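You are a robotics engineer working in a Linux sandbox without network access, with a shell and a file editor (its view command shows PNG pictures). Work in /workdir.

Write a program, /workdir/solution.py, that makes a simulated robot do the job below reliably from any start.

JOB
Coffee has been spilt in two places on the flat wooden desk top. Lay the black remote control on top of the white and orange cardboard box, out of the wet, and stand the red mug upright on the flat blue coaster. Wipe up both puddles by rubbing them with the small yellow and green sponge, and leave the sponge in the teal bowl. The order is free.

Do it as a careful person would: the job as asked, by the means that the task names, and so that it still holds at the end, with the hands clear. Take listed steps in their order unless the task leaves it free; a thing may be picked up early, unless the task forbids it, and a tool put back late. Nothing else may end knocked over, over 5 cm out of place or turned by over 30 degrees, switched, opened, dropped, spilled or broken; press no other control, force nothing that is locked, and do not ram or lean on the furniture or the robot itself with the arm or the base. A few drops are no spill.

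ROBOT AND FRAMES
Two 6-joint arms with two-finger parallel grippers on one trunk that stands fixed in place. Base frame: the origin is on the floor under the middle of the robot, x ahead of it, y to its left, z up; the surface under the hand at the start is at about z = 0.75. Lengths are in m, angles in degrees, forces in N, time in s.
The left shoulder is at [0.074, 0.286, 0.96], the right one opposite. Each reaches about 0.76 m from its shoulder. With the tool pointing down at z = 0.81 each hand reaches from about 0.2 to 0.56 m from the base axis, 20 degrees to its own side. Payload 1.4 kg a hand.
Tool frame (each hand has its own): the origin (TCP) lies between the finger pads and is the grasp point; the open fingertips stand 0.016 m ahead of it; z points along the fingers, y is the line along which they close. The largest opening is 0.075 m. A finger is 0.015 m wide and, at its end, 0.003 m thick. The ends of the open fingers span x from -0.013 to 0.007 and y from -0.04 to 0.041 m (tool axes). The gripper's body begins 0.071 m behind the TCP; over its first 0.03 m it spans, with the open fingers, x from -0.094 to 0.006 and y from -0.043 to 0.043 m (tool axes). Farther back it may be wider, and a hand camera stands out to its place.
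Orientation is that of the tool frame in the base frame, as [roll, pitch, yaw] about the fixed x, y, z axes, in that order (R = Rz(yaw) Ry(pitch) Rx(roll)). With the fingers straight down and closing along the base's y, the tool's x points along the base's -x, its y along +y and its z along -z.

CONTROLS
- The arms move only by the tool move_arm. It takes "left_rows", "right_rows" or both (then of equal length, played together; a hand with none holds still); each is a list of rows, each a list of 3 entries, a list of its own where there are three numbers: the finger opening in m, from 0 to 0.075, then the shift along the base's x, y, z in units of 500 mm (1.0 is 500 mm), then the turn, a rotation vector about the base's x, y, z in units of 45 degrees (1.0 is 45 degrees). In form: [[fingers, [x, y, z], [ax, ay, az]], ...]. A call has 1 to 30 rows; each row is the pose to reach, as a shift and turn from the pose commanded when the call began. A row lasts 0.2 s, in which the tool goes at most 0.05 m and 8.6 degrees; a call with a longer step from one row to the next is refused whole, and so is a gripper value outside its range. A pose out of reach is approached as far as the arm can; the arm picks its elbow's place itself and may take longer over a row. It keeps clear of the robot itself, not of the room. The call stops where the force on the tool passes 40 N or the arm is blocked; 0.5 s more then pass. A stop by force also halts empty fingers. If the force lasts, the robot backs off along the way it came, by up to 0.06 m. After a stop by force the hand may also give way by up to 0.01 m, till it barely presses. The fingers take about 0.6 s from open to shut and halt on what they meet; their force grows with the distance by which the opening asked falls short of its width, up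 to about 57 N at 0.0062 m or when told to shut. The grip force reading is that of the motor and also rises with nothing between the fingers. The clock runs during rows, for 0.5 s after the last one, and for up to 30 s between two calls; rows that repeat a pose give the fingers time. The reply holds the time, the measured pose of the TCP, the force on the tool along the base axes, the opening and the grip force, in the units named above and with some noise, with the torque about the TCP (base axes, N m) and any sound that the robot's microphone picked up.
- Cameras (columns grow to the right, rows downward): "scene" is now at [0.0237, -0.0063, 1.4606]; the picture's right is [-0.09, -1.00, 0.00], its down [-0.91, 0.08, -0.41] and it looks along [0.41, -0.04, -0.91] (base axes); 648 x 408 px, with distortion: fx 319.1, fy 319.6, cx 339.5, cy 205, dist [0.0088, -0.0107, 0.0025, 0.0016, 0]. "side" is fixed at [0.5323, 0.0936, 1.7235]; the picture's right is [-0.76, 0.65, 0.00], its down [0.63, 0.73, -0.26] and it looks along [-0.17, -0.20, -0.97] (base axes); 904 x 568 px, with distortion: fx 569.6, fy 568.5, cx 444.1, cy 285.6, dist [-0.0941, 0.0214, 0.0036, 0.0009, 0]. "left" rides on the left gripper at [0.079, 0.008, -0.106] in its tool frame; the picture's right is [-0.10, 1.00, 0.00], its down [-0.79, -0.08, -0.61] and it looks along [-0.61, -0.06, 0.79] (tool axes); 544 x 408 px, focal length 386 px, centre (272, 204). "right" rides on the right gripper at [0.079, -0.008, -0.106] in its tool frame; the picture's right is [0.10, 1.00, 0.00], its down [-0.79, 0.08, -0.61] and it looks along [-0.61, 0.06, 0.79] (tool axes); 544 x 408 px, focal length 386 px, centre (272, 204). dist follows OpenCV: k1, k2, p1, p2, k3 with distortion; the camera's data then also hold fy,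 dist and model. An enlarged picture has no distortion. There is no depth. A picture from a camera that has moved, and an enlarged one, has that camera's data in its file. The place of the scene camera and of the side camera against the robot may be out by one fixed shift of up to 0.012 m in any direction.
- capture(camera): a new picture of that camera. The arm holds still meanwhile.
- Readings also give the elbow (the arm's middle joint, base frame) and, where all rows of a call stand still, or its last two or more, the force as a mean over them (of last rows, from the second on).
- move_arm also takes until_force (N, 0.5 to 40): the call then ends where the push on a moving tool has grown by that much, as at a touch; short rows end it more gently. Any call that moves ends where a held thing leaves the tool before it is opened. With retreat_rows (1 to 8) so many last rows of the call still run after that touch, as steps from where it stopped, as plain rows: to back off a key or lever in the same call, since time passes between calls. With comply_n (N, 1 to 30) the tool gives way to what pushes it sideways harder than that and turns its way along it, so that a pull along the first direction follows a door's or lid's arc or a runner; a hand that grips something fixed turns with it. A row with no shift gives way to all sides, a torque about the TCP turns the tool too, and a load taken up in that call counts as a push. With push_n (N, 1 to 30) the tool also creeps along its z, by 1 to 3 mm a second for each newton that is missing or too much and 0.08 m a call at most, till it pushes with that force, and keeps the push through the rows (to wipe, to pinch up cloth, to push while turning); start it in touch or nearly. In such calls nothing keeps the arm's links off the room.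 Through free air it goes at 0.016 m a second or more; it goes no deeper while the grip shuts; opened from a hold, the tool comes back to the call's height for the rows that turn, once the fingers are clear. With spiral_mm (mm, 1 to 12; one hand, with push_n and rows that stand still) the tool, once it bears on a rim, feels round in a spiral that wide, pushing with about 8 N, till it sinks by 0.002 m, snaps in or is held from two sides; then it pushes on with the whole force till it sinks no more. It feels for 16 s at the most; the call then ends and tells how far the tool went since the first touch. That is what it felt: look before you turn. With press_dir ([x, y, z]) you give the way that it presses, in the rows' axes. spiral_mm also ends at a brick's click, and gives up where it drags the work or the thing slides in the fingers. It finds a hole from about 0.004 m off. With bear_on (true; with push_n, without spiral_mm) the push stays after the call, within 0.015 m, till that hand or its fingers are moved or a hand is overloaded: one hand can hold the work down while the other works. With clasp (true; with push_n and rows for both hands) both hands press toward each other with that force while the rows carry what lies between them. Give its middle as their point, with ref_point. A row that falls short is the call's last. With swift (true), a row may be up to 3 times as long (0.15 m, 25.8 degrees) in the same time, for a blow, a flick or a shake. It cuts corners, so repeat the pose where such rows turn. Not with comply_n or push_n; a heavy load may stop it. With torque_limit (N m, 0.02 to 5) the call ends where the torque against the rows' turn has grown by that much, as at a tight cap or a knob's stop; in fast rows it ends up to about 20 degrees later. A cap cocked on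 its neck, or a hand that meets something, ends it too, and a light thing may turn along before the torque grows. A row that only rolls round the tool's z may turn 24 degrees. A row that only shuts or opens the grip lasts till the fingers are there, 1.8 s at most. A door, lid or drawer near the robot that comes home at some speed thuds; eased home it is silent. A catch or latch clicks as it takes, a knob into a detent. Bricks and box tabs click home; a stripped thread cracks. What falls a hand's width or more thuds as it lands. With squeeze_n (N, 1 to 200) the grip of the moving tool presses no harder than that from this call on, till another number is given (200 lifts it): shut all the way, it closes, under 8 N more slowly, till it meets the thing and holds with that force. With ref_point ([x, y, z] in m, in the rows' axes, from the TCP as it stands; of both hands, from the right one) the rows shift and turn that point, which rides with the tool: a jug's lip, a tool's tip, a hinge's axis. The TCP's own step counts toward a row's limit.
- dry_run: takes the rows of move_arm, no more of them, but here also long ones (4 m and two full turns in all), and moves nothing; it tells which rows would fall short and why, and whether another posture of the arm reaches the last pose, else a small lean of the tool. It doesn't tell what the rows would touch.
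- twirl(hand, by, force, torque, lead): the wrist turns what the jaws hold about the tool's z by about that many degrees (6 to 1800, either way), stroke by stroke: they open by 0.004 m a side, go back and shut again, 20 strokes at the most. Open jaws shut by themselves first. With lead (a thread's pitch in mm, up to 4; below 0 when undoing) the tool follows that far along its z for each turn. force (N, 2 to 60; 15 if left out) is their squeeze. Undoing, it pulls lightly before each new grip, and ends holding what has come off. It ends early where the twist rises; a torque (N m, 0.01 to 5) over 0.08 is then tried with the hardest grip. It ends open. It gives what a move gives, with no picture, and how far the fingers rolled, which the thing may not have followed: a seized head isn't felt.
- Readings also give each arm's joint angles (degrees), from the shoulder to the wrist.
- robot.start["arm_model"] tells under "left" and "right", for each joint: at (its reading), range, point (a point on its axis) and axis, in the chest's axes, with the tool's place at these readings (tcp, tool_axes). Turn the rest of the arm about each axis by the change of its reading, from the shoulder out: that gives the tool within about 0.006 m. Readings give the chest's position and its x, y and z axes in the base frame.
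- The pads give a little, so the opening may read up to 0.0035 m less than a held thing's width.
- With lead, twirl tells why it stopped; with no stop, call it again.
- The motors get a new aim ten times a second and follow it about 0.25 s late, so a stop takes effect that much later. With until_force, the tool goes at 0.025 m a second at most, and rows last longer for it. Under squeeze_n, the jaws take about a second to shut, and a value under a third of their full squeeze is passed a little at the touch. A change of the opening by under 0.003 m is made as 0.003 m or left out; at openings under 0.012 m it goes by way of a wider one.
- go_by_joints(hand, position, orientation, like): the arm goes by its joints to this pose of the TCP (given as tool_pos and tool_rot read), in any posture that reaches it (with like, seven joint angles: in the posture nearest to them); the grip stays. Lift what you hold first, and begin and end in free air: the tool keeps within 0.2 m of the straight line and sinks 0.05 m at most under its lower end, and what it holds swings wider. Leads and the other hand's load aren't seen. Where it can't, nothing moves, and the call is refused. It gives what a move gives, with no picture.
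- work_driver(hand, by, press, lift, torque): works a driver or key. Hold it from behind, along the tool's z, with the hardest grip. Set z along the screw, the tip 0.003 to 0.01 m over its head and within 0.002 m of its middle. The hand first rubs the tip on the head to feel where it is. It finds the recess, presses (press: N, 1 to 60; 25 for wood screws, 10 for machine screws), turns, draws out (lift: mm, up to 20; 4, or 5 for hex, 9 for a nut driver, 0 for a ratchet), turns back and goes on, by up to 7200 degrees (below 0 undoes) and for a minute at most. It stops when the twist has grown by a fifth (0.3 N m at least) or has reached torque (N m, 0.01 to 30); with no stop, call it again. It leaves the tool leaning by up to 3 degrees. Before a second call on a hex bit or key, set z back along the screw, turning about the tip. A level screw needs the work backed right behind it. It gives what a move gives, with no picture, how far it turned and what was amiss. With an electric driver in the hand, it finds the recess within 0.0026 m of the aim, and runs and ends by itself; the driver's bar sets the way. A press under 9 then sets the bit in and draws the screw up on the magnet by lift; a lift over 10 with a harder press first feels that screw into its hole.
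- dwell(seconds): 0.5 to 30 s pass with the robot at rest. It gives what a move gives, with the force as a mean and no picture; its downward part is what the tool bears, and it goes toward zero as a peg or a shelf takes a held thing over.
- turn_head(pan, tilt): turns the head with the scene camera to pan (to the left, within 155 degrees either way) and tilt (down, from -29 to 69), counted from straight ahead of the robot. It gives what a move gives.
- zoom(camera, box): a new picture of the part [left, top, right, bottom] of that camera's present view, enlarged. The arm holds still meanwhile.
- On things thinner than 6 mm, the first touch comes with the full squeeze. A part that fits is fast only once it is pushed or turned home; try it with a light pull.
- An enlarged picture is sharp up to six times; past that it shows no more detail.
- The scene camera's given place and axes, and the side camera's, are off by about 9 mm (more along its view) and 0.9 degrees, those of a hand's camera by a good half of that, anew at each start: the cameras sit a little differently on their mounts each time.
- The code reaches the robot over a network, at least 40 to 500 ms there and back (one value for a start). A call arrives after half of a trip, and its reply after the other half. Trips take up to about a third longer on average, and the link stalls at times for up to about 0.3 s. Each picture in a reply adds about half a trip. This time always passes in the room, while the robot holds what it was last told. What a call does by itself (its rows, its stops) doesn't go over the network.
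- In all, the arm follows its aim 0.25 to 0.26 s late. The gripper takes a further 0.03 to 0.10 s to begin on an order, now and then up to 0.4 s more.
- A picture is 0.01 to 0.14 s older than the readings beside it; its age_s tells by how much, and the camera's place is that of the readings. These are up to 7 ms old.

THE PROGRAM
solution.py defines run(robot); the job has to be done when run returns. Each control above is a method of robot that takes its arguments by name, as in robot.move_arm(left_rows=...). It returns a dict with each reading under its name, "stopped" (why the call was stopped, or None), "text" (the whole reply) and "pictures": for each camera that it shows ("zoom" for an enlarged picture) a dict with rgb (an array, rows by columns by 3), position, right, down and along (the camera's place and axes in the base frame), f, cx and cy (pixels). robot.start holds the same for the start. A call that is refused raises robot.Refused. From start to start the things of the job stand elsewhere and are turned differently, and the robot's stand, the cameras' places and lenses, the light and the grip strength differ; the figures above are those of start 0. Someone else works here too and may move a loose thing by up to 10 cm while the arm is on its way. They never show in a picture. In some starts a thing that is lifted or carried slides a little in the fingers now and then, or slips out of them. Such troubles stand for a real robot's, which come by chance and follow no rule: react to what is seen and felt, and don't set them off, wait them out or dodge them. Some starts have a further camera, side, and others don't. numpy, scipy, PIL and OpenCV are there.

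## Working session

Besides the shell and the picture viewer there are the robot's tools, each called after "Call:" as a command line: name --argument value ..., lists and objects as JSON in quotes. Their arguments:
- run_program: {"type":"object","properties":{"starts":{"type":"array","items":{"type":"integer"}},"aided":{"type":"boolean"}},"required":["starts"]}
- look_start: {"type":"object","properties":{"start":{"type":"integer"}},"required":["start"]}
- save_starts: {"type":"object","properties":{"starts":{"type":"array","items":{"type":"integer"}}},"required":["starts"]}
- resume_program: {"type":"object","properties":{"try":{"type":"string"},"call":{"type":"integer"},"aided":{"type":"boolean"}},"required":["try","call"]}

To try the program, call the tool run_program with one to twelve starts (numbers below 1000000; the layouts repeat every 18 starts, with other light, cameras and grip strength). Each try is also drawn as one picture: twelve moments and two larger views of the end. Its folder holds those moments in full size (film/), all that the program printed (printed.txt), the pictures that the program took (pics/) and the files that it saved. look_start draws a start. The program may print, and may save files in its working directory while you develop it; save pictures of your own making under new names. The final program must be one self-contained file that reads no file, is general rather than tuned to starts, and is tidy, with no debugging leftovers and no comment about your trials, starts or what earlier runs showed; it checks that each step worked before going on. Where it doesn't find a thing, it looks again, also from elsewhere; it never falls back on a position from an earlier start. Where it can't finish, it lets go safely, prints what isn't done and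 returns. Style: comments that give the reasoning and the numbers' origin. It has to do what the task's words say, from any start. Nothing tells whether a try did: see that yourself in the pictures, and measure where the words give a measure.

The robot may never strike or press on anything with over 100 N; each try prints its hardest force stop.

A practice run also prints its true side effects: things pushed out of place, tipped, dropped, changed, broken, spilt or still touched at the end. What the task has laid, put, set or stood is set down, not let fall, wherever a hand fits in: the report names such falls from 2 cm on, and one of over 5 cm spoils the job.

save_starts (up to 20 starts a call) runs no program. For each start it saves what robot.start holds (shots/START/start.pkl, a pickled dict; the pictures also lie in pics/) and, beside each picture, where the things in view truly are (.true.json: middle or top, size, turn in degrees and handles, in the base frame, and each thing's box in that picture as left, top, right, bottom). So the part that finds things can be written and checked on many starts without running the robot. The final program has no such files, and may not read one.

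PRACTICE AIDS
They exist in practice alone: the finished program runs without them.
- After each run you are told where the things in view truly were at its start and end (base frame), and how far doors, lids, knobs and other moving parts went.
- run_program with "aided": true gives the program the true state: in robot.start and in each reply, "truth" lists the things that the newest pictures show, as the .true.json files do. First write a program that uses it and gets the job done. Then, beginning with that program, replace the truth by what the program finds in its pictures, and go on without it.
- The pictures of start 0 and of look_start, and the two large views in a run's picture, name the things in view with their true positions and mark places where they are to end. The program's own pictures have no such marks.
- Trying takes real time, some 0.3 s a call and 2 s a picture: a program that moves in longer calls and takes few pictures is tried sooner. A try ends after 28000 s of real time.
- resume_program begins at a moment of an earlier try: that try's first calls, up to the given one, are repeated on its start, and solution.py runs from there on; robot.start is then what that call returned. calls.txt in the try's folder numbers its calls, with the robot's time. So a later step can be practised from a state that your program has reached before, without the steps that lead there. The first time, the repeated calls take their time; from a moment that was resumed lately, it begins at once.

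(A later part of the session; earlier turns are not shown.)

```bash
cd /workdir; cat src/c_arm.py src/d_desk.py
```

```text
# ------------------------------------------------------------------------------ the arms

@dataclass(frozen=True)
class Pose:
    """A place of the TCP. The fingers point down, leaning forward by tilt toward heading."""
    pos: np.ndarray
    heading: float
    tilt: float

    @property
    def axes(self):
        return turn(self.heading * UP) @ turn([0, -self.tilt, 0]) @ np.diag([-1.0, 1.0, -1.0])

    def shifted(self, shift):
        return replace(self, pos=self.pos + shift)

    def at_height(self, z):
        return replace(self, pos=np.r_[self.pos[:2], z])


@dataclass(frozen=True)
class Hold:
    """How a thing sits in the fingers."""
    name: str
    shape: Shape
    foot: np.ndarray           # from the TCP: ahead along the heading, to the left, up
    yaw: float                 # from the heading
    tilt: float
    opening: float             # of the fingers before taking it and after letting go
    aside: float = 0.0         # how far to the left of the grip the open fingers come down

    def thing_at(self, pose):
        return Thing(self.shape, pose.pos + turn(pose.heading * UP) @ self.foot, pose.heading + self.yaw)

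    def pose_for(self, foot, heading):
        return Pose(foot - turn(heading * UP) @ self.foot, heading, self.tilt)


# A finger, measured in the hands' own pictures: at each z of the tool, the x of its
# slanted edge and its thickness. Its straight edge lies at x = 0.006.
FINGER_Z = np.array([0.016, 0.008, 0.0, -0.010, -0.020, -0.030, -0.040, -0.055])
FINGER_X = np.array([-0.0046, -0.0126, -0.0193, -0.0257, -0.0322, -0.0385, -0.047, -0.066])
FINGER_THICK = np.array([0.0027, 0.0033, 0.0042, 0.0055, 0.0087, 0.013, 0.017, 0.021])
TIP_DROP = 0.016               # the fingertips lie this far below the TCP, at any tilt used here
WRIST_LINK = 0.074
LEAST_BEND = 22.0              # with a straighter elbow, neither place nor force is read truly
# Folded up, the hand meets its own upper arm: the wrist's pitch, and the most that the elbow
# may then read (both in degrees, as dry_run tells them).
FOLD = ((-24, -5, 16, 20, 27, 35, 49, 73, 88), (175, 169, 163, 157, 151, 145, 139, 133, 130))


def finger(side, width):
    """Corner points of one finger in the tool's axes."""
    return np.array([(x, side * (width / 2 + out), z)
                     for z, slant, thick in zip(FINGER_Z, FINGER_X, FINGER_THICK)
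                     for x in (0.006, slant) for out in (0.0, thick)])


def finger_edges(width):
    """The lines along which a hand's camera sees the fingers end, in the tool's axes."""
    lines = []
    for side in (-1, 1):
        z = np.linspace(0.014, -0.022, 20)
        lines.append(np.c_[np.interp(-z, -FINGER_Z, FINGER_X), np.full(20, side * width / 2), z])
        z = np.linspace(0.015, -0.038, 24)
        lines.append(np.c_[np.interp(-z, [-0.016, 0.0], [0.004, 0.006]),
                           side * (width / 2 + np.interp(-z, -FINGER_Z, FINGER_THICK)), z])
        lines.append(np.array([(0.003, side * (width / 2 + out), 0.016) for out in (0.0008, 0.002)]))
    return lines


class Arm:
    """One arm: its reach, its soft joints and its hand's camera."""

    def __init__(self, robot, side):
        self.robot, self.side = robot, side
        self.outward = 1.0 if side == "left" else -1.0
        model = robot.start["arm_model"][side]
        joints = np.array(model["point"]) + robot.start["chest position"]
        self.base, shoulder, _, elbow, wrist = joints[:5]
        self.shoulder_z, self.shoulder_out = shoulder[2], level_gap(shoulder, self.base)
        self.upper, self.fore = np.linalg.norm(elbow - shoulder), np.linalg.norm(wrist - elbow)
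        self.read(robot.start)
        # Rows count from the pose last commanded, so that pose is kept as the aim. The trim
        # is how far the aim has to lie off the wanted pose to make up for sag and friction.
        self.aim_pos, self.aim_axes = self.pos, self.axes
        self.pose = Pose(self.pos, bearing(-self.axes[:, 0]), 0.0)
        self.trim_pos, self.trim_turn = np.zeros(3), np.zeros(3)
        self.opening = OPEN
        self.mount = np.zeros(6)       # error of the camera's mount: shift (m) and turn (degrees)
        self.offset = np.zeros(3)      # where this hand finds things, less where the head sees them
        self.load = None               # the Hold of what it has taken up
        self.taken_from = None

    def read(self, reply):
        self.pos = np.array(reply[self.side + "_tool_pos"], float)
        self.axes = Rotation.from_euler("xyz", reply[self.side + "_tool_rot"], degrees=True).as_matrix()
        self.width = reply[self.side + "_width"]
        self.squeeze = reply[self.side + "_gripper_force"]
        self.elbow = np.array(reply[self.side + "_elbow"], float)

    # -- reach and room

    def wrist(self, pos, axes):
        """The wrist's pitch joint, the way from it toward the hand, and the way the arm points."""
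        # From the arm model: the last two axes cross here, WRIST_LINK beyond the pitch joint.
        centre = pos + axes @ (-0.044, 0.0, -0.166)
        out = along(bearing(centre - self.base))
        link = out * (axes[:, 2] @ out) + UP * axes[2, 2]
        link /= np.linalg.norm(link)
        return centre - WRIST_LINK * link, link, out

    def drawn_in(self, pos, axes):
        """The place, drawn toward the shoulder if need be so that the elbow stays bent."""
        wrist, _, out = self.wrist(pos, axes)
        longest_squared = (self.upper ** 2 + self.fore ** 2
                           + 2 * self.upper * self.fore * np.cos(np.radians(LEAST_BEND)))
        farthest = self.shoulder_out + np.sqrt(longest_squared - (wrist[2] - self.shoulder_z) ** 2)
        return pos - out * max((wrist - self.base) @ out - farthest, 0.0)

    def posture(self, pose):
        """The margin (degrees) to the nearest end of a joint, and balls (x, y, z, r) round the wrist."""
        axes = pose.axes
        wrist, link, out = self.wrist(pose.pos, axes)
        centre, across = wrist + WRIST_LINK * link, np.cross(UP, out)
        ahead, high = (wrist - self.base) @ out - self.shoulder_out, wrist[2] - self.shoulder_z
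        cosine = (ahead ** 2 + high ** 2 - self.upper ** 2 - self.fore ** 2) / (2 * self.upper * self.fore)
        bend = np.arccos(np.clip(cosine, -1, 1))
        lift = np.arctan2(ahead, high) - np.arctan2(self.fore * np.sin(bend),
                                                    self.upper + self.fore * np.cos(bend))
        elbow = np.degrees(bend) + 13.75                   # the elbow reads 13.75 when straight
        pitch = 180 - np.degrees(np.arctan2(link @ out, -link[2]) + lift) - elbow
        front = np.cross(link, across)
        roll = np.degrees(np.arctan2(axes[:, 1] @ front, axes[:, 1] @ np.cross(front, axes[:, 2])))
        sway = np.degrees(np.arcsin(axes[:, 2] @ across))
        # Near full stretch a degree of the elbow is worth under a millimetre of reach, so it counts half.
        margin = min((np.degrees(bend) - LEAST_BEND) / 2, np.interp(pitch, *FOLD) - elbow, 88 - abs(pitch),
                     88 - abs(sway), 118 - abs(roll), 88 + np.degrees(lift),
                     (level_gap(centre, self.base) - 0.10) * 500)
        balls = np.array([np.r_[centre, 0.035], np.r_[centre + 0.055 * front, 0.037], np.r_[wrist, 0.045]])
        return margin, balls

    def body(self, pose, width):
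        """The hand and wrist at a pose as balls (x, y, z, r): (fingers, all the rest)."""
        fingers = np.vstack([finger(-1, width), finger(1, width)])
        rest = np.array([(x, y, -0.076, 0.005) for x in (0.006, -0.094) for y in (-0.043, 0.043)]
                        + [(x, 0.008 * self.outward, -0.117, r)
                           for x, r in ((0.0, 0.01), (0.03, 0.008), (0.055, 0.008), (0.081, 0.017))])
        axes = pose.axes
        rest[:, :3] = rest[:, :3] @ axes.T + pose.pos
        return (np.c_[fingers @ axes.T + pose.pos, np.zeros(len(fingers))],
                np.vstack([rest, self.posture(pose)[1]]))

    def hide_in(self, view):
        """Mark the arm where it stands in the way of the head's camera."""
        fingers, rest = self.body(self.pose, self.width)
        cube = np.array(list(itertools.product((-0.85, 0.85), repeat=3)))
        elbow = np.r_[self.elbow, 0.055]
        shoulder = np.r_[self.base[:2], self.shoulder_z, 0.06]
        for part in (fingers[:32], fingers[32:], rest[:-1], [rest[-2], rest[-1]],
                     [rest[-1], elbow], [elbow, shoulder]):
            view.hide(np.vstack([ball[:3] + (ball[3] + 0.008) * cube for ball in part]) - self.offset, 0)

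    def facing(self, pos, heading):
        """The heading, counted so that it lies within half a turn of the arm's own direction."""
        own = bearing(pos - self.base)
        return own + wrap(heading - own)

    def polar(self, pose):
        """A pose as the arm sees it: its swing, radius and height, its heading from the swing, its tilt."""
        swing = bearing(pose.pos - self.base)
        return np.array([swing, level_gap(pose.pos, self.base), pose.pos[2], pose.heading - swing, pose.tilt])

    def from_polar(self, swing, radius, z, heading, tilt):
        return Pose(self.base + radius * along(swing), swing + heading, tilt).at_height(z)

    def course(self, start, end, pace):
        """Poses about pace metres apart that lead to the end. They swing round the shoulder, and so stay in reach."""
        turning = np.hypot(end.heading - start.heading, end.tilt - start.tilt)
        rows = int(max(np.linalg.norm(end.pos - start.pos) / pace, turning / min(pace * 300, 7.0))) + 1
        return [self.from_polar(*mix) for mix in np.linspace(self.polar(start), self.polar(end), rows + 1)[1:]]

    # -- moving

    def play(self, poses):
        """Command poses, one a row, with the trim added."""
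        trim = turn(self.trim_turn)
        aims = [(self.drawn_in(pose.pos + self.trim_pos, trim @ pose.axes), trim @ pose.axes) for pose in poses]
        for _ in range(60):
            # Short calls keep every row's turn well below half a turn, where it would be ambiguous.
            aims = self.within_limits(aims)
            aims = aims[self.send(aims[:20]):]
            if not aims:
                self.pose = poses[-1]
                return
        self.halt("it is stopped again and again")

    def within_limits(self, aims):
        """The same way, with rows put in where a step is over the robot's 0.05 m or 8.6 degrees."""
        rows, last = [], (self.aim_pos, self.aim_axes)
        for pos, axes in aims:
            twist = turn_between(last[1], axes)
            parts = int(max(np.linalg.norm(pos - last[0]) / 0.048, np.linalg.norm(twist) / 8.2)) + 1
            rows += [(last[0] + (pos - last[0]) * k / parts, turn(twist * k / parts) @ last[1])
                     for k in range(1, parts + 1)]
            last = pos, axes
        return rows

    def send(self, aims):
        """One call of the robot. Returns how many of the rows are done."""
        rows = [[float(self.opening), ((pos - self.aim_pos) / 0.5).tolist(),
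                 (turn_between(self.aim_axes, axes) / 45).tolist()] for pos, axes in aims]
        try:
            reply = self.robot.move_arm(**{self.side + "_rows": rows})
        except self.robot.Refused as refusal:
            self.halt(refusal)
        self.read(reply)
        stop = reply["stopped"] or ("out of reach" if "out of reach" in reply["text"] else None)
        if not stop:
            self.aim_pos, self.aim_axes = aims[-1]
            return len(aims)
        # After a stop, or a row that fell short, the robot takes the place that it got to as its command.
        came_from = self.aim_pos
        self.aim_pos, self.aim_axes = self.pos, self.axes
        row = re.search(r"row (\d+)", stop)
        # A soft thing that gives in the grip can pass for lost; the grip itself knows better.
        if row and "left the tool" in stop and (self.holds() or self.opening > self.width + 0.003):
            return int(row.group(1)) - 1
        if "blocked" in stop and len(aims) > 1:            # don't stay leaning on whatever it is
            back = came_from - self.pos
            self.send([(self.pos + back * min(0.04 / (np.linalg.norm(back) + 1e-6), 1.0), self.axes)])
        self.halt(stop)

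    def halt(self, reason):
        self.pose = Pose(self.pos, self.facing(self.pos, bearing(self.axes[:, 1]) - 90),
                         np.degrees(np.arccos(np.clip(-self.axes[2, 2], -1, 1))))
        self.drop_trim()
        raise Setback(f"the {self.side} arm was stopped: {reason}")

    def check_aim(self):
        """Empty and in free air the hand rests within 8 mm of its aim; if not, the aim was lost track of."""
        if np.linalg.norm(self.pos - self.aim_pos) > 0.008:
            self.aim_pos, self.aim_axes = self.pos, self.axes
            self.play([self.pose])

    def carried(self):
        """The held thing, where the readings put it."""
        return self.load.thing_at(replace(self.pose, pos=self.pos))

    def holds(self):
        """Whether the fingers press on something: empty, they shut fully or read next to no force."""
        return self.width > 0.003 and self.squeeze > 2.0

    def move(self, end, pace=0.03):
        self.play(self.course(self.pose, end, pace))

    def make_up(self):
        """The soft joints stop short of the aim, most of all under a load; add what is missing to the trim."""
        self.trim_pos = self.trim_pos + self.pose.pos - self.pos
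        self.trim_turn = self.trim_turn + turn_between(self.axes, self.pose.axes)
        self.play([self.pose])

    def sink(self, floor, give, step):
        """Go straight down to a height, or until something bears the hand. Returns whether it does.

        All joints keep turning the same way, so their friction drags the hand by the same
        amount at each step; making up for it keeps the hand on its line within a millimetre.
        The force reading is mostly that friction, but the arm is a spring of about 0.45 N/mm:
        a lag behind the aim that has grown by give (m) tells of a touch.
        """
        top = self.aim_pos[2]
        free = 0.010                   # friction alone never holds the hand up by more
        while self.pos[2] > floor + 0.001:
            self.trim_pos = self.trim_pos + np.clip(self.pose.pos - self.pos, -0.008, 0.008) * (1, 1, 0)
            self.play([self.pose.shifted(-np.clip(self.pos[2] - floor, 0.002, step) * UP)])
            lag = self.pos - self.aim_pos
            if top - self.aim_pos[2] > 0.012:      # by now the friction has built up
                free = min(free, lag[2])
            if lag[2] > free + give or np.linalg.norm(lag[:2]) > 0.024:
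                return True
        return False

    def relax(self, press):
        """Aim at the very place where the hand is, so that it doesn't spring when it lets go."""
        self.drop_trim()
        self.play([replace(self.pose, pos=self.pos - press * UP)])

    def drop_trim(self):
        self.trim_pos, self.trim_turn = np.zeros(3), np.zeros(3)

    def set_opening(self, opening):
        self.opening = opening
        self.play([self.pose] * 2)

    # -- the hand's camera

    def take(self):
        return View(self.robot.capture(camera=self.side)["pictures"][self.side])

    def look(self, lean=(0.0, 0.0, 0.0)):
        """A picture from the hand, with the fingers marked and its mount and lean put right."""
        view = self.take()
        view.pos = view.pos + view.axes @ self.mount[:3]
        view.axes = view.axes @ turn(self.mount[3:])
        for side in (-1, 1):
            points = finger(side, self.width) @ self.axes.T + self.pos
            view.hide(points[:20], 5)
            view.hide(points[16:], 5)
        view.pos, view.axes = self.pos + turn(lean) @ (view.pos - self.pos), turn(lean) @ view.axes
        return view

    def calibrate(self, shots):
        """Find how the camera sits on its mount, from where the open fingers show in its pictures.

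        A shot is (view, TCP, tool axes). The fingers stay put while the background changes,
        so the mean of the pictures' edges shows them alone.
        """
        view, pos, axes = shots[0]
        lines = [(line @ axes.T + pos - view.pos) @ view.axes for line in finger_edges(OPEN)]
        logs = [cv2.GaussianBlur(np.log(shot[0].rgb.astype(np.float32) + 12), (0, 0), 1.0) for shot in shots]

        def shown(points, shift):
            moved = points - shift
            return moved[..., :2] / moved[..., 2:] * view.f + view.centre

        def contrast(spots, normals):
            steps = [np.linalg.norm(pick(log, spots + 1.5 * normals) - pick(log, spots - 1.5 * normals), axis=-1)
                     for log in logs]
            return np.mean(np.tanh(np.array(steps) / 0.5), axis=0)

        tangents = np.vstack([np.gradient(shown(line, 0.0), axis=0) for line in lines])
        normals = tangents[:, ::-1] * (1, -1) / np.linalg.norm(tangents, axis=1, keepdims=True)
        points = np.vstack(lines)
        # The mount is out by about 3 mm across the view and 6 mm along it: search four times as far.
        across = np.arange(-0.012, 0.0121, 0.0008)
        best, best_score = np.zeros(3), -1.0
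        for depth in np.arange(-0.026, 0.0261, 0.0015):
            shifts = np.array([(x, y, depth) for x in across for y in across])
            score = contrast(shown(points, shifts[:, None]), normals).mean(axis=1)
            if score.max() > best_score:
                best, best_score = shifts[score.argmax()], score.max()
        edges, strength = trace_edges(contrast, shown(points, best), normals, 3.0)
        spread = np.array([0.004, 0.004, 0.008, 0.3, 0.3, 0.3])

        def misses(state):
            mount = state * spread
            miss = ((shown((points - mount[:3]) @ turn(mount[3:]), 0.0) - edges) * normals).sum(axis=1)
            return np.r_[strength * softened(miss, 1.5), state]

        self.mount = least_squares(misses, np.r_[best, 0, 0, 0] / spread).x * spread
        return best_score



# ------------------------------------------------------------------------------ the desk

SURE = 0.4                     # a thing counts as found where this much of its outline is borne out
NAMES = {"mug", "coaster", "remote", "box", "sponge", "bowl", "wallet"}
# The robot's own black platform ends at x = 0.15 and stands up to 0.12 m above the desk.
PLATFORM = Thing(Shape("", 0.60, 0.96, 0.12, 0.001), np.array([-0.15, 0.0, DESK_Z]))


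class Desk:
    """The things and the coffee, as the head's camera sees them."""

    def __init__(self, robot, arms):
        self.robot, self.arms = robot, arms
        self.nearer = 0.0      # how much nearer to the desk the camera is than it reads
        self.things = {}
        self.puddles = []      # each as points on the desk, as it was before any wiping
        robot.turn_head(pan=0.0, tilt=58.0)
        self.whole = View(robot.capture(camera="scene")["pictures"]["scene"])

    def picture(self, middle, reach):
        """An enlarged picture of what lies within reach (m) of a point, with the arms marked."""
        half = reach * self.whole.scale(middle) * self.whole.size / self.whole.size[1]
        half = np.minimum(half, self.whole.size / 2)
        centre = np.clip(self.whole.project(middle), half, self.whole.size - half)
        box = [int(round(edge)) for edge in np.r_[centre - half, centre + half]]
        view = View(self.robot.zoom(camera="scene", box=box)["pictures"]["zoom"])
        view.pos = view.pos + self.nearer * self.whole.axes[:, 2]
        view.hide(PLATFORM.corners() + (0.025, 0, 0))
        for arm in self.arms:
            arm.hide_in(view)
        return view

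    def overview(self):
        return self.picture(np.array([0.46, -0.02, DESK_Z]), 0.29)

    def calibrate(self):
        """The camera's distance is out by up to 2 cm, which the size of box and bowl shows."""
        view = self.overview()
        misses = []
        for shape, z in ((BOX, MAT_Z), (BOWL, DESK_Z)):
            thing = find(view, shape, z)
            if thing.support > SURE:
                sized = refine(view, thing, rise=0.02)[0]
                misses.append((sized.foot[2] - z) / -self.whole.axes[2, 2])
        self.nearer = float(np.clip(np.mean(misses), -0.03, 0.03)) if misses else 0.0

    def sight(self, view, names):
        """Those of the named things that a picture shows, by name."""
        found = {}

        def note(name, *fits):
            best = max(fits, key=lambda thing: thing.support)
            if name in names and best.support > SURE:
                found[name] = best
            return found.get(name, self.things.get(name))

        note("bowl", find(view, BOWL, DESK_Z))
        note("wallet", find(view, WALLET, DESK_Z))
        box = note("box", find(view, BOX, MAT_Z))
        for name, shapes in (("remote", [REMOTE]), ("sponge", [SPONGE, SPONGE_ON_EDGE])):
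            # These are so low that what shows in line with the box's top must lie on it.
            fits = [find(view, shape, DESK_Z) for shape in shapes]
            note(name, *(at_level(view, fit, box.top) if box and box.covers(in_line(view, fit, box.top).foot)
                         else fit for fit in fits))
        mug = find(view, MUG, MAT_Z)
        if mug.support > SURE:
            fits = [refine(view, find_handle(view, mug))[0]]
            if box and box.covers(in_line(view, mug, box.top).foot):       # on the box, or behind it
                fits.append(at_level(view, fits[0], box.top))
            mug = max(fits, key=lambda fit: fit.support)
            view.hide(mug.corners())
        if box:
            view.hide(box.corners())
        coaster = note("coaster", find(view, COASTER, MAT_Z))
        if coaster and mug.foot[2] < coaster.top and coaster.covers(in_line(view, mug, coaster.top).foot):
            mug = in_line(view, mug, coaster.top)
        note("mug", mug)
        return found

    def survey(self, view=None, names=NAMES):
        """Look the desk over. What doesn't show keeps its last place; returns the names of what does."""
        held = {arm.load.name for arm in self.arms if arm.load}
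        found = self.sight(view or self.overview(), names - held)
        self.things.update(found)
        return set(found)

    def has_moved(self, name):
        """Whether a new picture shows a thing gone from its place. While hidden it is taken to stay."""
        was = self.things[name]
        view = self.picture(was.foot, 0.14)
        for arm in self.arms:
            if arm.load:
                view.hide(arm.carried().shifted(-arm.offset).balls()[:, :3], 15)
        if name == "coaster":
            for other in {"box", "mug"} & set(self.things):
                view.hide(self.things[other].corners())
        if view.sees(view.project(outline(view, was)[0])).mean() < 0.3:
            return False
        fit = refine(view, was)[0]
        return fit.support < 0.3 or level_gap(fit.foot, was.foot) > 0.008

    def bare(self, view):
        """The picture with all things marked, so that only the open desk is left."""
        for thing in self.things.values():
            view.hide(thing.balls()[:, :3], 4)
        return view

    def find_puddles(self):
        """The two patches of coffee colour that have pale wood all round them."""
        view = self.bare(self.overview())
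        rated = []
        for patch in blobs(view, view.evidence("coffee"), DESK_Z, 4e-4, 0.015):
            ring = view.project(patch.mean(axis=0) + (np.ptp(patch, axis=0).max() / 2 + 0.012)
                                * np.array([along(yaw) for yaw in range(0, 360, 10)]))
            wood = view.sees(ring) & (pick(view.sat, ring) < 0.4) & (pick(view.val, ring) > 0.3)
            if wood.mean() > 0.5:
                rated.append((wood.mean() * len(patch), patch))
        self.puddles = [patch for _, patch in sorted(rated, key=lambda entry: -entry[0])[:2]]

    def still_wet(self, puddle):
        """The points round a puddle's place that show coffee, down to a thin film."""
        middle = puddle.mean(axis=0)
        view = self.bare(self.picture(middle, 0.09))
        near = view.cover(puddle, int(0.03 * view.scale(middle))) > 0
        patches = blobs(view, view.evidence("coffee") * near, DESK_Z, 8e-6)
        return np.vstack(patches + [np.zeros((0, 3))])
```

```bash
cd /workdir; cat src/e_plan.py
```

```text
# ------------------------------------------------------------------------------ finding room

# A microphone hangs from a boom over the far left of the desk, at the height of the wrist. It is
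# ahead of this point, to its left and above it: by up to 0.15 m, depending on where the robot stands.
MICROPHONE, MICROPHONE_SPREAD = np.array([0.47, 0.12, 1.05]), 0.15

# Where a hand looks from before it takes a thing. First from so far behind and above its grasp
# that the thing shows whole, then from the height at which the fingertips are just over it.
LOOKS = {"mug": ((0.06, 0.055), 0.040), "remote": ((0.09, 0.090), 0.035), "sponge": ((0.04, 0.080), 0.036)}


def holds_for(name, thing):
    """The ways to take a thing, each with what speaks against it (0 is best)."""
    shape = thing.shape
    if name == "mug":
        # It is wider than the fingers open, so they pinch its wall just under the rim. The coaster
        # is only reached with the hand leaning far forward, which also keeps the wrist under the
        # microphone. Held by its left wall, the mug stays in view of the head.
        return [(Hold(name, shape, np.array([-0.003, -side * 0.037, 0.011 - shape.height]), yaw, tilt, 0.05),
                 abs(tilt - 56) / 100 + 0.3 * (side < 0))
                for side in (1, -1) for tilt in (56, 50, 42, 34) for yaw in range(0, 360, 10)]
    # The others are taken across. At a tilt of 25 the hand's camera sees them best.
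    turns = list(itertools.product((0, 180), range(5, 45, 5)))
    if name == "sponge":       # by its upper 23 mm, so that the fingertips stay clear while it rubs
        foot = (0.023 - shape.height - TIP_DROP) * UP
        return [(Hold(name, shape, foot, yaw, tilt, OPEN), abs(tilt - 25) / 100) for yaw, tilt in turns]
    # The remote with the fingertips 3 mm off the desk. Where the box stands close by, the finger
    # on that side comes down close to the remote, or short of its middle and so past the box's corner.
    return [(Hold(name, shape, np.array([short, 0.0, -TIP_DROP - 0.003]), yaw, tilt, 0.066, aside),
             abs(tilt - 25) / 100 + 20 * abs(aside) + 120 * short ** 2)
            for yaw, tilt in turns for aside in (0.0, -0.008, 0.008) for short in (0.0, 0.025, 0.045)]


class Planner:
    """Rates poses of one arm among the things as they now stand, all in that arm's own readings."""

    def __init__(self, arm, desk, without=()):
        self.arm = arm
        without = set(without) | ({arm.load.name} if arm.load else set())
        self.obstacles = [PLATFORM] + [thing.shifted(arm.offset) for name, thing in desk.things.items()
                                       if name not in without]

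    def room(self, pose, width, hold=None):
        """Least distance of the hand, and of what it holds, from the obstacles."""
        balls = np.vstack(self.arm.body(pose, width) + ((hold.thing_at(pose).balls(),) if hold else ()))
        return min((thing.gap(balls[:, :3]) - balls[:, 3]).min() for thing in self.obstacles)

    def rate(self, pose, width, hold=None):
        """1 with 2 cm of room and 15 degrees to spare in every joint; under 0 it can't be done.

        The hand's model is generous, so up to 5 mm of overlap mean a brush at the worst.
        """
        reach = self.arm.posture(pose)[0] / 15
        return reach if reach < 0 else min(reach, (self.room(pose, width, hold) + 0.005) / 0.025, 1.0)

    def grasp_pose(self, hold, thing):
        heading = self.arm.facing(thing.foot, thing.yaw - hold.yaw)
        return hold.pose_for(thing.foot + hold.aside * along(heading + 90), heading)

    def rate_grasp(self, hold, thing):
        pose = self.grasp_pose(hold, thing)
        rating = self.rate(pose, hold.opening)
        if rating > 0 and thing.shape is MUG:
            rating = min(rating, thing.handle_gap(self.arm.body(pose, hold.opening)[0][:, :3]).min() / 0.02)
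        return rating

    def look_pose(self, hold, thing):
        """A pose behind and above a thing's middle, less far behind where there is no room for it."""
        back, up = LOOKS[hold.name][0]
        grasp = self.grasp_pose(hold, thing)
        over = replace(grasp, pos=thing.foot).at_height(grasp.pos[2] + up)
        poses = [over.shifted(-share * back * along(over.heading)) for share in (1, 0.7, 0.4, 0)]
        return max(poses, key=lambda pose: min(self.rate(pose, hold.opening), 0.7))

    def best_place(self, hold, foot, yaw=None):
        """The best way to set a held thing down at a place, lying about along yaw if given.

        Returns its rating, what speaks against it, and the pose (None if there is no way).
        """
        own = bearing(foot - self.arm.base)
        if yaw is None:
            headings = [(own + off, abs(off - 10) / 300) for off in range(-60, 61, 10)]
        else:
            headings = [(self.arm.facing(foot, yaw + end + off - hold.yaw), abs(off) / 70)
                        for end in (0, 180) for off in range(-30, 31, 10)]
        best = (-np.inf, 0.0, None)
        for heading, against in headings:
            pose = hold.pose_for(foot, heading)
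            raised = pose.shifted(0.045 * UP)              # as when the hand comes and leaves
            rating = min(self.rate(pose, hold.opening, hold), self.arm.posture(raised)[0] / 8)
            against += 2 * self.overhead(raised)
            if rating > 0 and rating - against > best[0] - best[1]:
                best = (rating, against, pose)
        return best

    def overhead(self, pose):
        """The risk, from 0 to 1, that the wrist meets the microphone."""
        balls = self.arm.posture(pose)[1]
        return np.clip((balls[:, :3] + balls[:, 3:] - MICROPHONE) / MICROPHONE_SPREAD, 0, 1).prod(axis=1).max()

    def raised(self, poses, margin):
        """The course with each pose as low as the things under it allow, and no slope over 45 degrees."""
        arm = self.arm
        heights = np.full(len(poses), min(poses[0].pos[2], poses[-1].pos[2]))
        heights[[0, -1]] = poses[0].pos[2], poses[-1].pos[2]
        for k, pose in enumerate(poses):
            while heights[k] < 1.02 and self.room(pose.at_height(heights[k]), arm.width, arm.load) < margin:
                heights[k] += 0.008
        way = np.cumsum([level_gap(a.pos, b.pos) for a, b in zip(poses[:1] + poses, poses)])
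        heights = (heights - np.abs(way[:, None] - way)).max(axis=1)
        return [pose.at_height(z) for pose, z in zip(poses, heights)]

    def way_to(self, end, margin, pace):
        """A course to above the end: direct, or round by a point where that keeps off microphone and joint ends."""
        arm, start = self.arm, self.arm.pose

        def rated(*corners):
            poses = [start]
            for corner in corners:
                poses += arm.course(poses[-1], corner, pace)
            poses = self.raised(poses, margin)
            risk = sum(self.overhead(pose) ** 2 + 0.1 * max(3 - arm.posture(pose)[0], 0) for pose in poses)
            return risk + 0.001 * len(poses), risk, poses

        options = [rated(end)]
        if options[0][1] > 0.001:
            ends = np.array([arm.polar(start), arm.polar(end)])
            for swing in np.linspace(ends[:, 0].min() - 15, ends[:, 0].max(), 5):
                for radius in (0.30, 0.43, 0.56):
                    via = arm.from_polar(swing, radius, 0.0, 0.0, 0.0).pos
                    before, after = level_gap(start.pos, via), level_gap(via, end.pos)
                    mix = (after * ends[0] + before * ends[1]) / (before + after)
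                    options.append(rated(arm.from_polar(swing, radius, *mix[2:]), end))
        return min(options, key=lambda option: option[0])[2]

    def strokes(self, hold, wet):
        """Poses for rubbing a wet patch: from side to side, working back toward the robot.

        Pushed ahead, the sponge digs in, as the wrist gives way downward; sideways it slides.
        It trails the aim by up to 15 mm, so its middle is sent right to the patch's sides.
        """
        middle = (wet.min(axis=0) + wet.max(axis=0)) / 2
        best = (-np.inf, None)
        for off in range(-60, 61, 15):
            heading = bearing(middle - self.arm.base) + off
            frame = turn(heading * UP)
            own = (wet - middle) @ frame
            low, high = own.min(axis=0), own.max(axis=0)
            ahead = (low[0] + high[0]) / 2 + max((high[0] - low[0]) / 2 - 0.025, 0.008) * np.linspace(1, -1, 7)
            sides = (low[1] + high[1]) / 2 + max((high[1] - low[1]) / 2 + 0.005, 0.028) * (-1.0) ** np.arange(7)
            poses, cut = [], 0.0
            for spot in np.c_[ahead, sides, np.zeros(7)] @ frame.T:
                # A stroke is cut short where it would come within 1 cm of something.
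                for share in np.linspace(1, 0, 11):
                    pose = hold.pose_for(middle + share * spot, heading)
                    if self.rate(pose, self.arm.width, hold) > 0.6:
                        break
                poses.append(pose)
                cut += 1 - share
            rating = min(self.rate(pose, self.arm.width, hold) for pose in poses) - cut - abs(off) / 200
            if rating > best[0]:
                best = (rating, poses)
        return best[1]
```

```bash
cd /workdir; cat src/f_job.py
```

```text
# ------------------------------------------------------------------------------ the job

SPONGE_SQUEEZE = 0.62          # share of its width that the sponge is squeezed to: about 8 N
# What the fingers read in a sound grip. The mug's wall is 4.5 mm thick, but a flat finger
# spans its curve, and the more so the deeper it reaches in.
GRIP_WIDTHS = {"mug": (0.0065, 0.015), "remote": (0.036, 0.047)}


class Job:
    def __init__(self, robot):
        self.left, self.right = self.arms = [Arm(robot, side) for side in ("left", "right")]
        self.desk = Desk(robot, self.arms)
        self.seen = set()
        self.has_rubbed = self.dry = False
        for arm in self.arms:
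            first = View(robot.start["pictures"][arm.side]), arm.pos, arm.axes
            self.clear_away(arm)
            arm.calibrate([first, (arm.take(), arm.pos, arm.axes)])
        self.desk.calibrate()

    @staticmethod
    def parked(arm):
        """High up at its own side, where it is out of the head's view."""
        return Pose(np.array([0.24, 0.43 * arm.outward, 1.0]), 30 * arm.outward, 0.0)

    def planner(self, arm, *without):
        return Planner(arm, self.desk, without)

    def travel(self, arm, end):
        """Go to a pose clear of everything. A load goes gently and no higher than it must."""
        if not arm.load:
            arm.drop_trim()
        # Under the mug's weight the hand hangs up to 2 cm lower than it reads.
        margin = 0.03 if arm.load and arm.load.shape is MUG else 0.02
        pace = 0.02 if arm.load else 0.03
        way = self.planner(arm).way_to(end, margin, pace)
        arm.play(arm.course(arm.pose, way[0], pace) + way[1:] + arm.course(way[-1], end, pace))
        self.check_load(arm)

    def check_load(self, arm):
        if arm.load and not arm.holds():
            raise Setback(f"the {arm.load.name} has slipped out of the fingers")

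    # -- taking and setting down

    def choose_hold(self, arm, name, places):
        """The hold that suits both the grasp and the places where the thing has to go: (planner, foot, yaw)."""
        thing = self.desk.things[name].shifted(arm.offset)
        planner = self.planner(arm, name)
        rated = [(planner.rate_grasp(hold, thing),
                  against + 4 * planner.overhead(planner.grasp_pose(hold, thing).shifted(0.06 * UP)), hold)
                 for hold, against in holds_for(name, thing)]
        best, best_rating = None, -np.inf
        for grasp, against, hold in sorted(rated, key=lambda entry: entry[1] - entry[0]):
            if grasp > 0 and grasp - against > best_rating:
                ratings, drawbacks, _ = zip(*(there.best_place(hold, foot, yaw) for there, foot, yaw in places))
                rating = min(grasp, *ratings) - against - max(drawbacks)
                if rating > best_rating:
                    best, best_rating = hold, rating
        if best is None:
            raise Setback(f"there is no way to take the {name} where it has to go")
        return best

    def close_in(self, arm, hold):
        """Bring the open fingers round a thing, guided by the hand's camera."""
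        name = hold.name
        planner = self.planner(arm, name)
        thing = self.desk.things[name].shifted(arm.offset)
        level = thing.foot[2]
        arm.opening = hold.opening
        self.travel(arm, self.planner(arm).look_pose(hold, thing))
        if self.desk.has_moved(name):
            raise Setback(f"the {name} has been moved")
        # Head and hand disagree by up to 3 cm sideways and 2 cm in height.
        view = arm.look()
        thing, lean = refine(view, search(view, thing, 0.036, [thing.yaw], 0.02), rise=0.012, lean=3.0, pivot=arm.pos)
        if thing.support < SURE or abs(thing.foot[2] - level) > 0.025:
            raise Setback(f"the {arm.side} hand doesn't find the {name}")
        arm.move(planner.grasp_pose(hold, thing).shifted(LOOKS[name][1] * UP), 0.015)
        # From so near only part of the thing shows, so the first look's findings are kept to.
        thing = refine(arm.look(lean), thing, slack=0.004, rise=0.004, lean=1.0, pivot=arm.pos)[0]
        if thing.support < SURE:
            raise Setback(f"the {name} isn't under the fingers")
        arm.offset = (thing.foot - self.desk.things[name].foot) * (1, 1, 0)
        grasp = planner.grasp_pose(hold, thing)
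        arm.pose = grasp.at_height(arm.pose.pos[2])
        if arm.sink(grasp.pos[2], 0.007, 0.008) and arm.pos[2] > grasp.pos[2] + 0.007:
            raise Setback(f"the {arm.side} hand has met something on its way down")

    def take(self, arm, hold):
        """Grip a thing and lift it."""
        self.close_in(arm, hold)
        arm.set_opening(SPONGE_SQUEEZE * hold.shape.width if hold.name == "sponge" else 0.0)
        least, most = GRIP_WIDTHS.get(hold.name, (arm.opening - 0.005, arm.opening + 0.005))
        if not (arm.holds() and least < arm.width < most):
            raise Setback(f"the fingers didn't close properly on the {hold.name}")
        arm.load, arm.taken_from = hold, self.desk.things.pop(hold.name)
        arm.drop_trim()
        arm.move(replace(arm.pose, pos=arm.pos + 0.045 * UP), 0.012)
        arm.make_up()
        self.check_load(arm)

    def bring_over(self, arm, name, rise, lengthwise):
        """Carry the held thing to above another that is seen to be in place. Returns the pose to set it down."""
        for _ in range(3):
            base = self.desk.things[name]
            goal = base.foot + rise * UP + arm.offset
            down = self.planner(arm, name).best_place(arm.load, goal, base.yaw if lengthwise else None)[2]
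            if down is None:
                raise Setback(f"the {name} is out of reach")
            self.travel(arm, down.shifted((base.top - goal[2] + 0.04) * UP))
            if not self.desk.has_moved(name):
                return down
            if name not in self.desk.survey():
                break
        raise Setback(f"the {name} has been moved")

    def land(self, arm, height):
        """Lower the held thing until it is felt to bear, near the height where it should."""
        # The lag has to grow by more than the thing's weight: 4 N for the mug, 1 N for the others.
        if not arm.sink(height - 0.03, 0.011 if arm.load.shape is MUG else 0.006, 0.005):
            raise Setback(f"nothing bears the {arm.load.name}")
        self.check_load(arm)

    def centre_mug(self, arm):
        """With the mug down, its height is known and the head sees where it stands. Shift it if need be."""
        coaster = self.desk.things["coaster"]
        goal = coaster.foot + COASTER.height * UP
        for _ in range(3):
            mug = arm.carried().shifted(-arm.offset)
            mug = seek(self.desk.picture(goal + 0.04 * UP, 0.14), replace(mug, foot=np.r_[mug.foot[:2], goal[2]]), 0.04)
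            # The coaster is 16 mm wider than the mug's foot.
            if mug.support < SURE or level_gap(mug.foot, goal) < 0.007:
                return
            down = replace(arm.pose, pos=arm.pos + goal - mug.foot)
            arm.move(arm.pose.shifted(0.045 * UP), 0.015)
            arm.move(down.at_height(arm.pose.pos[2]), 0.01)
            self.land(arm, down.pos[2])

    def let_go(self, arm):
        """Open the fingers and draw them out, up and back along their own slant."""
        arm.relax(0.004)
        self.desk.things[arm.load.name] = arm.carried().shifted(-arm.offset)
        arm.set_opening(arm.load.opening)
        arm.load = None
        arm.move(arm.pose.shifted(0.045 * UP - 0.015 * along(arm.pose.heading)), 0.015)

    def put_aside(self, arm):
        """Set the held thing down on the free place nearest to where it was taken."""
        arm.move(arm.pose.shifted(0.04 * UP), 0.015)
        self.desk.survey()
        planner = self.planner(arm)
        grid = np.arange(-0.12, 0.121, 0.02)
        home = np.r_[arm.taken_from.foot[:2], MAT_Z] + arm.offset
        for shift in sorted((np.array([x, y, 0.0]) for x in grid if x > -0.03 for y in grid), key=np.linalg.norm):
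            rating, _, down = planner.best_place(arm.load, home + shift)
            if rating > 0.3:
                self.travel(arm, down.shifted(0.04 * UP))
                return
        raise Setback(f"there is no free place for the {arm.load.name}")

    def clear_away(self, arm):
        """Bring a hand from wherever it is back to its side, empty."""
        parked = self.parked(arm)
        for attempt in range(4):
            try:
                if arm.load and arm.holds():
                    if attempt < 2:    # after that, wherever it is will have to do
                        self.put_aside(arm)
                    arm.sink(DESK_Z - 0.03 - arm.load.foot[2], 0.011, 0.005)
                    self.let_go(arm)
                arm.load = None
                if np.linalg.norm(arm.pos - parked.pos) > 0.03:
                    arm.drop_trim()
                    if arm.opening < arm.width + 0.003 and arm.holds():
                        arm.set_opening(min(arm.width + 0.035, OPEN))
                    # At this height the fingers pass over a mug, wherever it may have got to.
                    arm.move(arm.pose.at_height(max(arm.pose.pos[2], 0.885)), 0.025)
                    arm.opening = OPEN
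                    self.travel(arm, parked)
                    arm.check_aim()
                return
            except Setback as setback:
                print(f"While clearing the {arm.side} hand away: {setback}.")

    # -- the steps

    def move_onto(self, name, base_name):
        arm, base = self.left, self.desk.things[base_name]
        lengthwise = name == "remote"
        goal = base.foot + base.shape.height * UP + arm.offset
        place = self.planner(arm, name, base_name), goal, base.yaw if lengthwise else None
        self.take(arm, self.choose_hold(arm, name, [place]))
        self.land(arm, self.bring_over(arm, base_name, base.shape.height, lengthwise).pos[2])
        if name == "mug":
            self.centre_mug(arm)
        self.let_go(arm)

    def use_sponge(self):
        arm, desk = self.right, self.desk
        # The strokes reach up to 4 cm beyond a puddle's middle.
        places = [puddle.mean(axis=0) for puddle in desk.puddles]
        places = [place + 0.04 * along(bearing(place - arm.base)) for place in places]
        places.append(desk.things["bowl"].foot)
        planner = self.planner(arm, *desk.things)
        self.take(arm, self.choose_hold(arm, "sponge", [(planner, place + arm.offset, None) for place in places]))
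        if not self.dry:
            self.wipe_up(arm)
        self.land(arm, self.bring_over(arm, "bowl", 0.006, False).pos[2])
        self.let_go(arm)

    def wipe_up(self, arm):
        """Rub wherever the head sees coffee, until it sees none."""
        # From here the hand hides neither the puddles nor the bowl.
        aside = arm.load.pose_for(np.array([0.33, -0.36, DESK_Z + 0.07]), -10.0)
        for _ in range(5):
            self.travel(arm, aside)
            self.desk.survey()
            patches = [patch for patch in map(self.desk.still_wet, self.desk.puddles) if len(patch)]
            if not patches:
                self.dry = len(self.desk.puddles) == 2
                return
            self.has_rubbed = True
            for patch in patches:
                self.rub(arm, patch + arm.offset)

    def rub(self, arm, wet):
        poses = self.planner(arm).strokes(arm.load, wet)
        level = poses[0].pos[2]
        self.travel(arm, poses[0].shifted(0.035 * UP))
        arm.drop_trim()
        arm.sink(level - 0.02, 0.004, 0.004)
        level = arm.pose.pos[2]
        for pose in poses[1:]:
            arm.move(pose.at_height(level), 0.016)
            self.check_load(arm)
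            if level_gap(arm.pos, pose.pos) > 0.028:       # it sticks: press less
                level += 0.003
        arm.move(replace(arm.pose, pos=arm.pos + 0.04 * UP), 0.015)

    # -- what is left to do

    def missing(self):
        """The things of the job that the latest survey didn't show. The coaster may hide under the mug."""
        return NAMES - self.seen - {"wallet"} - ({"coaster"} if self.rests_on("mug", "coaster", 0.05) else set())

    def look_over(self):
        """Survey the desk, and look from elsewhere for what doesn't show."""
        desk = self.desk
        self.seen = desk.survey()
        for side in (0.3, -0.3):       # farther to each side
            if self.missing():
                self.seen |= desk.survey(desk.picture(np.array([0.42, side, DESK_Z]), 0.24), self.missing())
        for arm in self.arms:          # from the side and high up, a hand sees behind the box and the mug
            if self.missing():
                try:
                    self.travel(arm, Pose(np.array([0.32, 0.38 * arm.outward, 0.98]), -40 * arm.outward, 0.0))
                    self.seen |= desk.survey(arm.look(), self.missing())
                except Setback as setback:
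                    print(f"While looking round: {setback}.")
                self.clear_away(arm)
        if len(desk.puddles) < 2 and not self.has_rubbed:
            desk.find_puddles()

    def rests_on(self, name, base, within):
        """Whether a thing was just seen on another, within a distance of its middle."""
        things = self.desk.things
        return (name in self.seen and base in things and level_gap(things[name].foot, things[base].foot) < within
                and (base == "bowl" or things[name].foot[2] > things[base].top - 0.003))

    def undone(self):
        """The steps that the latest survey shows not to be done: (words, things needed, action)."""
        steps = []
        if not self.rests_on("mug", "coaster", 0.014):
            steps.append(("standing the mug on the coaster", {"mug", "coaster"},
                          lambda: self.move_onto("mug", "coaster")))
        if not self.rests_on("remote", "box", 0.025):
            steps.append(("laying the remote on the box", {"remote", "box"},
                          lambda: self.move_onto("remote", "box")))
        if not self.dry or not self.rests_on("sponge", "bowl", 0.035):
            steps.append(("leaving the sponge in the bowl" if self.dry else "wiping up the coffee",
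                          {"sponge", "bowl"}, self.use_sponge))
        return steps

    def work(self):
        tries = Counter()
        while True:
            self.look_over()
            steps = [step for step in self.undone() if step[1] <= self.seen and tries[step[0]] < 3]
            if not steps:
                return
            words, _, action = steps[0]
            tries[words] += 1
            try:
                action()
            except Setback as setback:
                print(f"While {words}: {setback}.")
            for arm in self.arms:
                self.clear_away(arm)


def run(robot):
    job = Job(robot)
    job.work()
    left = [words for words, _, _ in job.undone()]
    print("Not done: " + "; ".join(left) + "." if left else "All is done.")
```

```bash
cd /workdir; ls dev runs | head -150; cat dev/hf.py dev/replay.py dev/tl.py dev/show.py dev/rec.py dev/z_dev.py dev/mk.sh dev/build.sh
```

```text
dev:
a.png
b.png
build.sh
colstat.py
common.py
expA.py
fingerfit.py
hf.py
kin.py
mic.py
mk.sh
probe_head.py
rec.py
replay.py
show.py
sol.py
t1.py
t10.py
t11.py
t12.py
t2.py
t3.py
t4.py
t5.py
t6.py
t7.py
t8.py
t9.py
tl.py
z_dev.py

runs:
002_start0
003_start0
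004_start0
005_start0
005_start14
005_start9
006_start0
007_start0
008_start0
008_start14
008_start3
008_start9
009_start19
009_start20
009_start22
009_start25
009_start3
009_start30
009_start31
009_start9
010_start19
011_start19
012_start19
013_start19
013_start20
013_start23
013_start24
013_start25
013_start26
013_start28
013_start29
013_start30
013_start31
013_start32
013_start33
"""hf.py RUN call...: the refine results at these calls, drawn (green guess, magenta fit), with truth"""
import sys; from replay import *
run=sys.argv[1]; calls=list(map(int,sys.argv[3:])); shapes=sys.argv[2].split(',')
S,L,job,fits=replay(run,max(calls)+1); ims=[]; labs=[]
for c in calls:
    im=None; T=truth_at(L,c+3)
    for i,view,guess,k,(out,tip) in fits:
        name=[n for n in shapes if getattr(S,n.upper())==guess.shape]
        if i==c and name:
            t=true_thing(S,T,name[0])
            print(i,name[0],'guess',guess.foot.round(3),round(guess.yaw),'fit',out.foot.round(3),round(out.yaw),'sup %.2f'%out.support,'lean',tip.round(1),'true',t.foot.round(3),round(t.yaw))
            if im is None: im=(255*(view.rgb/255.)**0.7).astype(np.uint8); im[view.hidden>0]=im[view.hidden>0]*0.8+(0,0,40)
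            im=draw(S,view,[guess],im,col=(0,255,0)); im=draw(S,view,[out],im,tip,k.get('pivot',out.foot))
    if im is not None: ims.append(im); labs.append(c)
sheet(ims,min(len(ims),2 if len(ims)<5 else 3),'/workdir/dev/a.png',labs)
"""replay RUN: runs the run's own solution.py against its log; records every refine() result"""
import sys,types; from common import *
class Done(Exception): pass
class Fake:
    class Refused(Exception): pass
    def __init__(s,L,stop): s.L=[e for e in L]; s.i=0; s.start=L[0][2]; s.stop=stop
    def __getattr__(s,name):
        def call(**kw):
            s.i+=1
            while s.i<len(s.L) and s.L[s.i][0]=='note': s.i+=1
            if s.i>=len(s.L) or s.i>s.stop: raise Done()
            n,k,r=s.L[s.i]
            if n!=name: print('diverged at',s.i,n,name); raise Done()
            return r
        return call
def module(path):
    S=types.ModuleType('S'); sys.modules['S']=S; exec(compile(open(path).read(),path,'exec'),S.__dict__); return S
def replay(run,stop=9999,path=None,hook=None):
    L=pickle.load(open(f'/workdir/runs/{run}/log.pkl','rb'))
    S=module(path or f'/workdir/runs/{run}/solution.py'); R=Fake(L,stop); fits=[]
    f0=S.refine
    def refine(view,guess,*a,**k):
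        out=f0(view,guess,*a,**k); fits.append((R.i,view,guess,k,out)); return out
    S.refine=refine
    if hook: hook(S,R)
    job=S.Job.__new__(S.Job)
    try: job.__init__(R); job.work()
    except (Done,S.Setback): pass
    return S,L,job,fits
def truth_at(L,i):
    T={}
    for n,k,r in L[:i+1]:
        if isinstance(r,dict):
            for t in r.get('truth') or []: T[t['name']]=t
    return T
import sys; from common import *
run=sys.argv[1]; L=pickle.load(open(f'/workdir/runs/{run}/log.pkl','rb')); a=int(sys.argv[2]); b=int(sys.argv[3])
aim={s:np.array(L[0][2][s+'_tool_pos']) for s in('left','right')}; last={}
short={'mug':'mug','remote control':'rem','sponge':'spo','thermal box':'box','printed coaster':'coa','food bowl':'bowl','leather wallet':'wal'}
for i,(n,k,r) in enumerate(L):
    out=''
    if n=='move_arm':
        s='left' if 'left_rows' in k else 'right'; rows=k[s+'_rows']; p=np.array(r[s+'_tool_pos']); aim[s]=aim[s]+0.5*np.array(rows[-1][1])
        R=Rot.from_euler('xyz',r[s+'_tool_rot'],degrees=True).as_matrix()
        out=f"{r['time']:.0f}s {s[0]} n{len(rows)} {p.round(3)} lag{((p-aim[s])*1000).round().astype(int)} h{np.degrees(np.arctan2(R[1,1],R[0,1]))-90:.0f} t{np.degrees(np.arccos(-R[2,2])):.0f} w{r[s+'_width']*1000:.1f} g{r[s+'_gripper_force']:.0f} F{np.round(r[s+'_force']).astype(int)} {(r['stopped'] or '')[:60]}"
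        ex=[l for l in r['text'].split('\n') if not l.startswith(('left','right','chest','head','time','stopped'))]
        if ex: out+=str(ex)
        if r['stopped']: aim[s]=p
    elif n in('capture','zoom'): out=n[0]+':'+k['camera']
    else: out=n
    for t in (r.get('truth') or []) if isinstance(r,dict) else []:
        if t['name'] in short:
            v=(tuple(t['centre']),t.get('yaw'),t.get('tilt'))
            if last.get(t['name'])!=v: out+=f" {short[t['name']]}{list(v[0])},{v[1]},{v[2]}"; last[t['name']]=v
    if a<=i<=b: print(i,out)
import sys; from common import *
run=sys.argv[1]; L=pickle.load(open(f'/workdir/runs/{run}/log.pkl','rb'))
idx=[i for i,(n,k,r) in enumerate(L) if n in('capture','zoom')]
sel=eval(sys.argv[2]) if len(sys.argv)>2 else idx
cols=int(sys.argv[3]) if len(sys.argv)>3 else 3
sc=float(sys.argv[4]) if len(sys.argv)>4 else 1
print(idx)
ims=[cv2.resize(list(L[i][2]['pictures'].values())[0]['rgb'],None,fx=sc,fy=sc,interpolation=cv2.INTER_AREA) for i in sel]
sheet(ims,cols,'/workdir/dev/a.png',sel)


# ---- development only
import pickle
class Rec:
    def __init__(s,robot): s._r=robot; s.start=robot.start; s.Refused=robot.Refused; s.log=[('start',{},robot.start)]
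    def __getattr__(s,name):
        f=getattr(s._r,name)
        def call(**kw):
            r=f(**kw); s.log.append((name,kw,r))
            if r.get('stopped'): print('  STOP',r['time'],r['stopped'][:70])
            return r
        return call
    def note(s,*a): s.log.append(('note',{},a))
    def save(s): pickle.dump(s.log,open('log.pkl','wb'))
def true_thing(T,name):
    key={'mug':'mug','coaster':'printed coaster','box':'thermal box','remote':'remote control','bowl':'food bowl','sponge':'sponge'}[name]
    t=[t for t in T if t['name']==key][0]; c=np.array(t['centre'],float); shape=globals()[name.upper()]
    if name=='sponge':
        k=np.array(t['corners'])[:,:2]; e=[k[1]-k[0],k[2]-k[1]]; e=max(e,key=np.linalg.norm)
        return Thing(shape,np.r_[c[:2],c[2]-0.016],bearing(e))
    yaw=t['yaw']+(90 if name=='remote' else 0); c[2]=t['foot_top_z'][0]
    if name=='mug': c=c-0.019*along(yaw)
    return Thing(shape,c,yaw)
def mm(v): return np.round(np.array(v)*1000,1)


_run=run
def run(robot):
    robot=Rec(robot)
    try: _run(robot)
    finally: robot.save()
#!/bin/bash
cd /workdir; bash dev/build.sh; cat dev/sol.py dev/rec.py dev/z_dev.py > solution.py; python3 -m py_compile solution.py; date
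#!/bin/bash
cd /workdir; cat src/[a-y]_*.py > dev/sol.py
```

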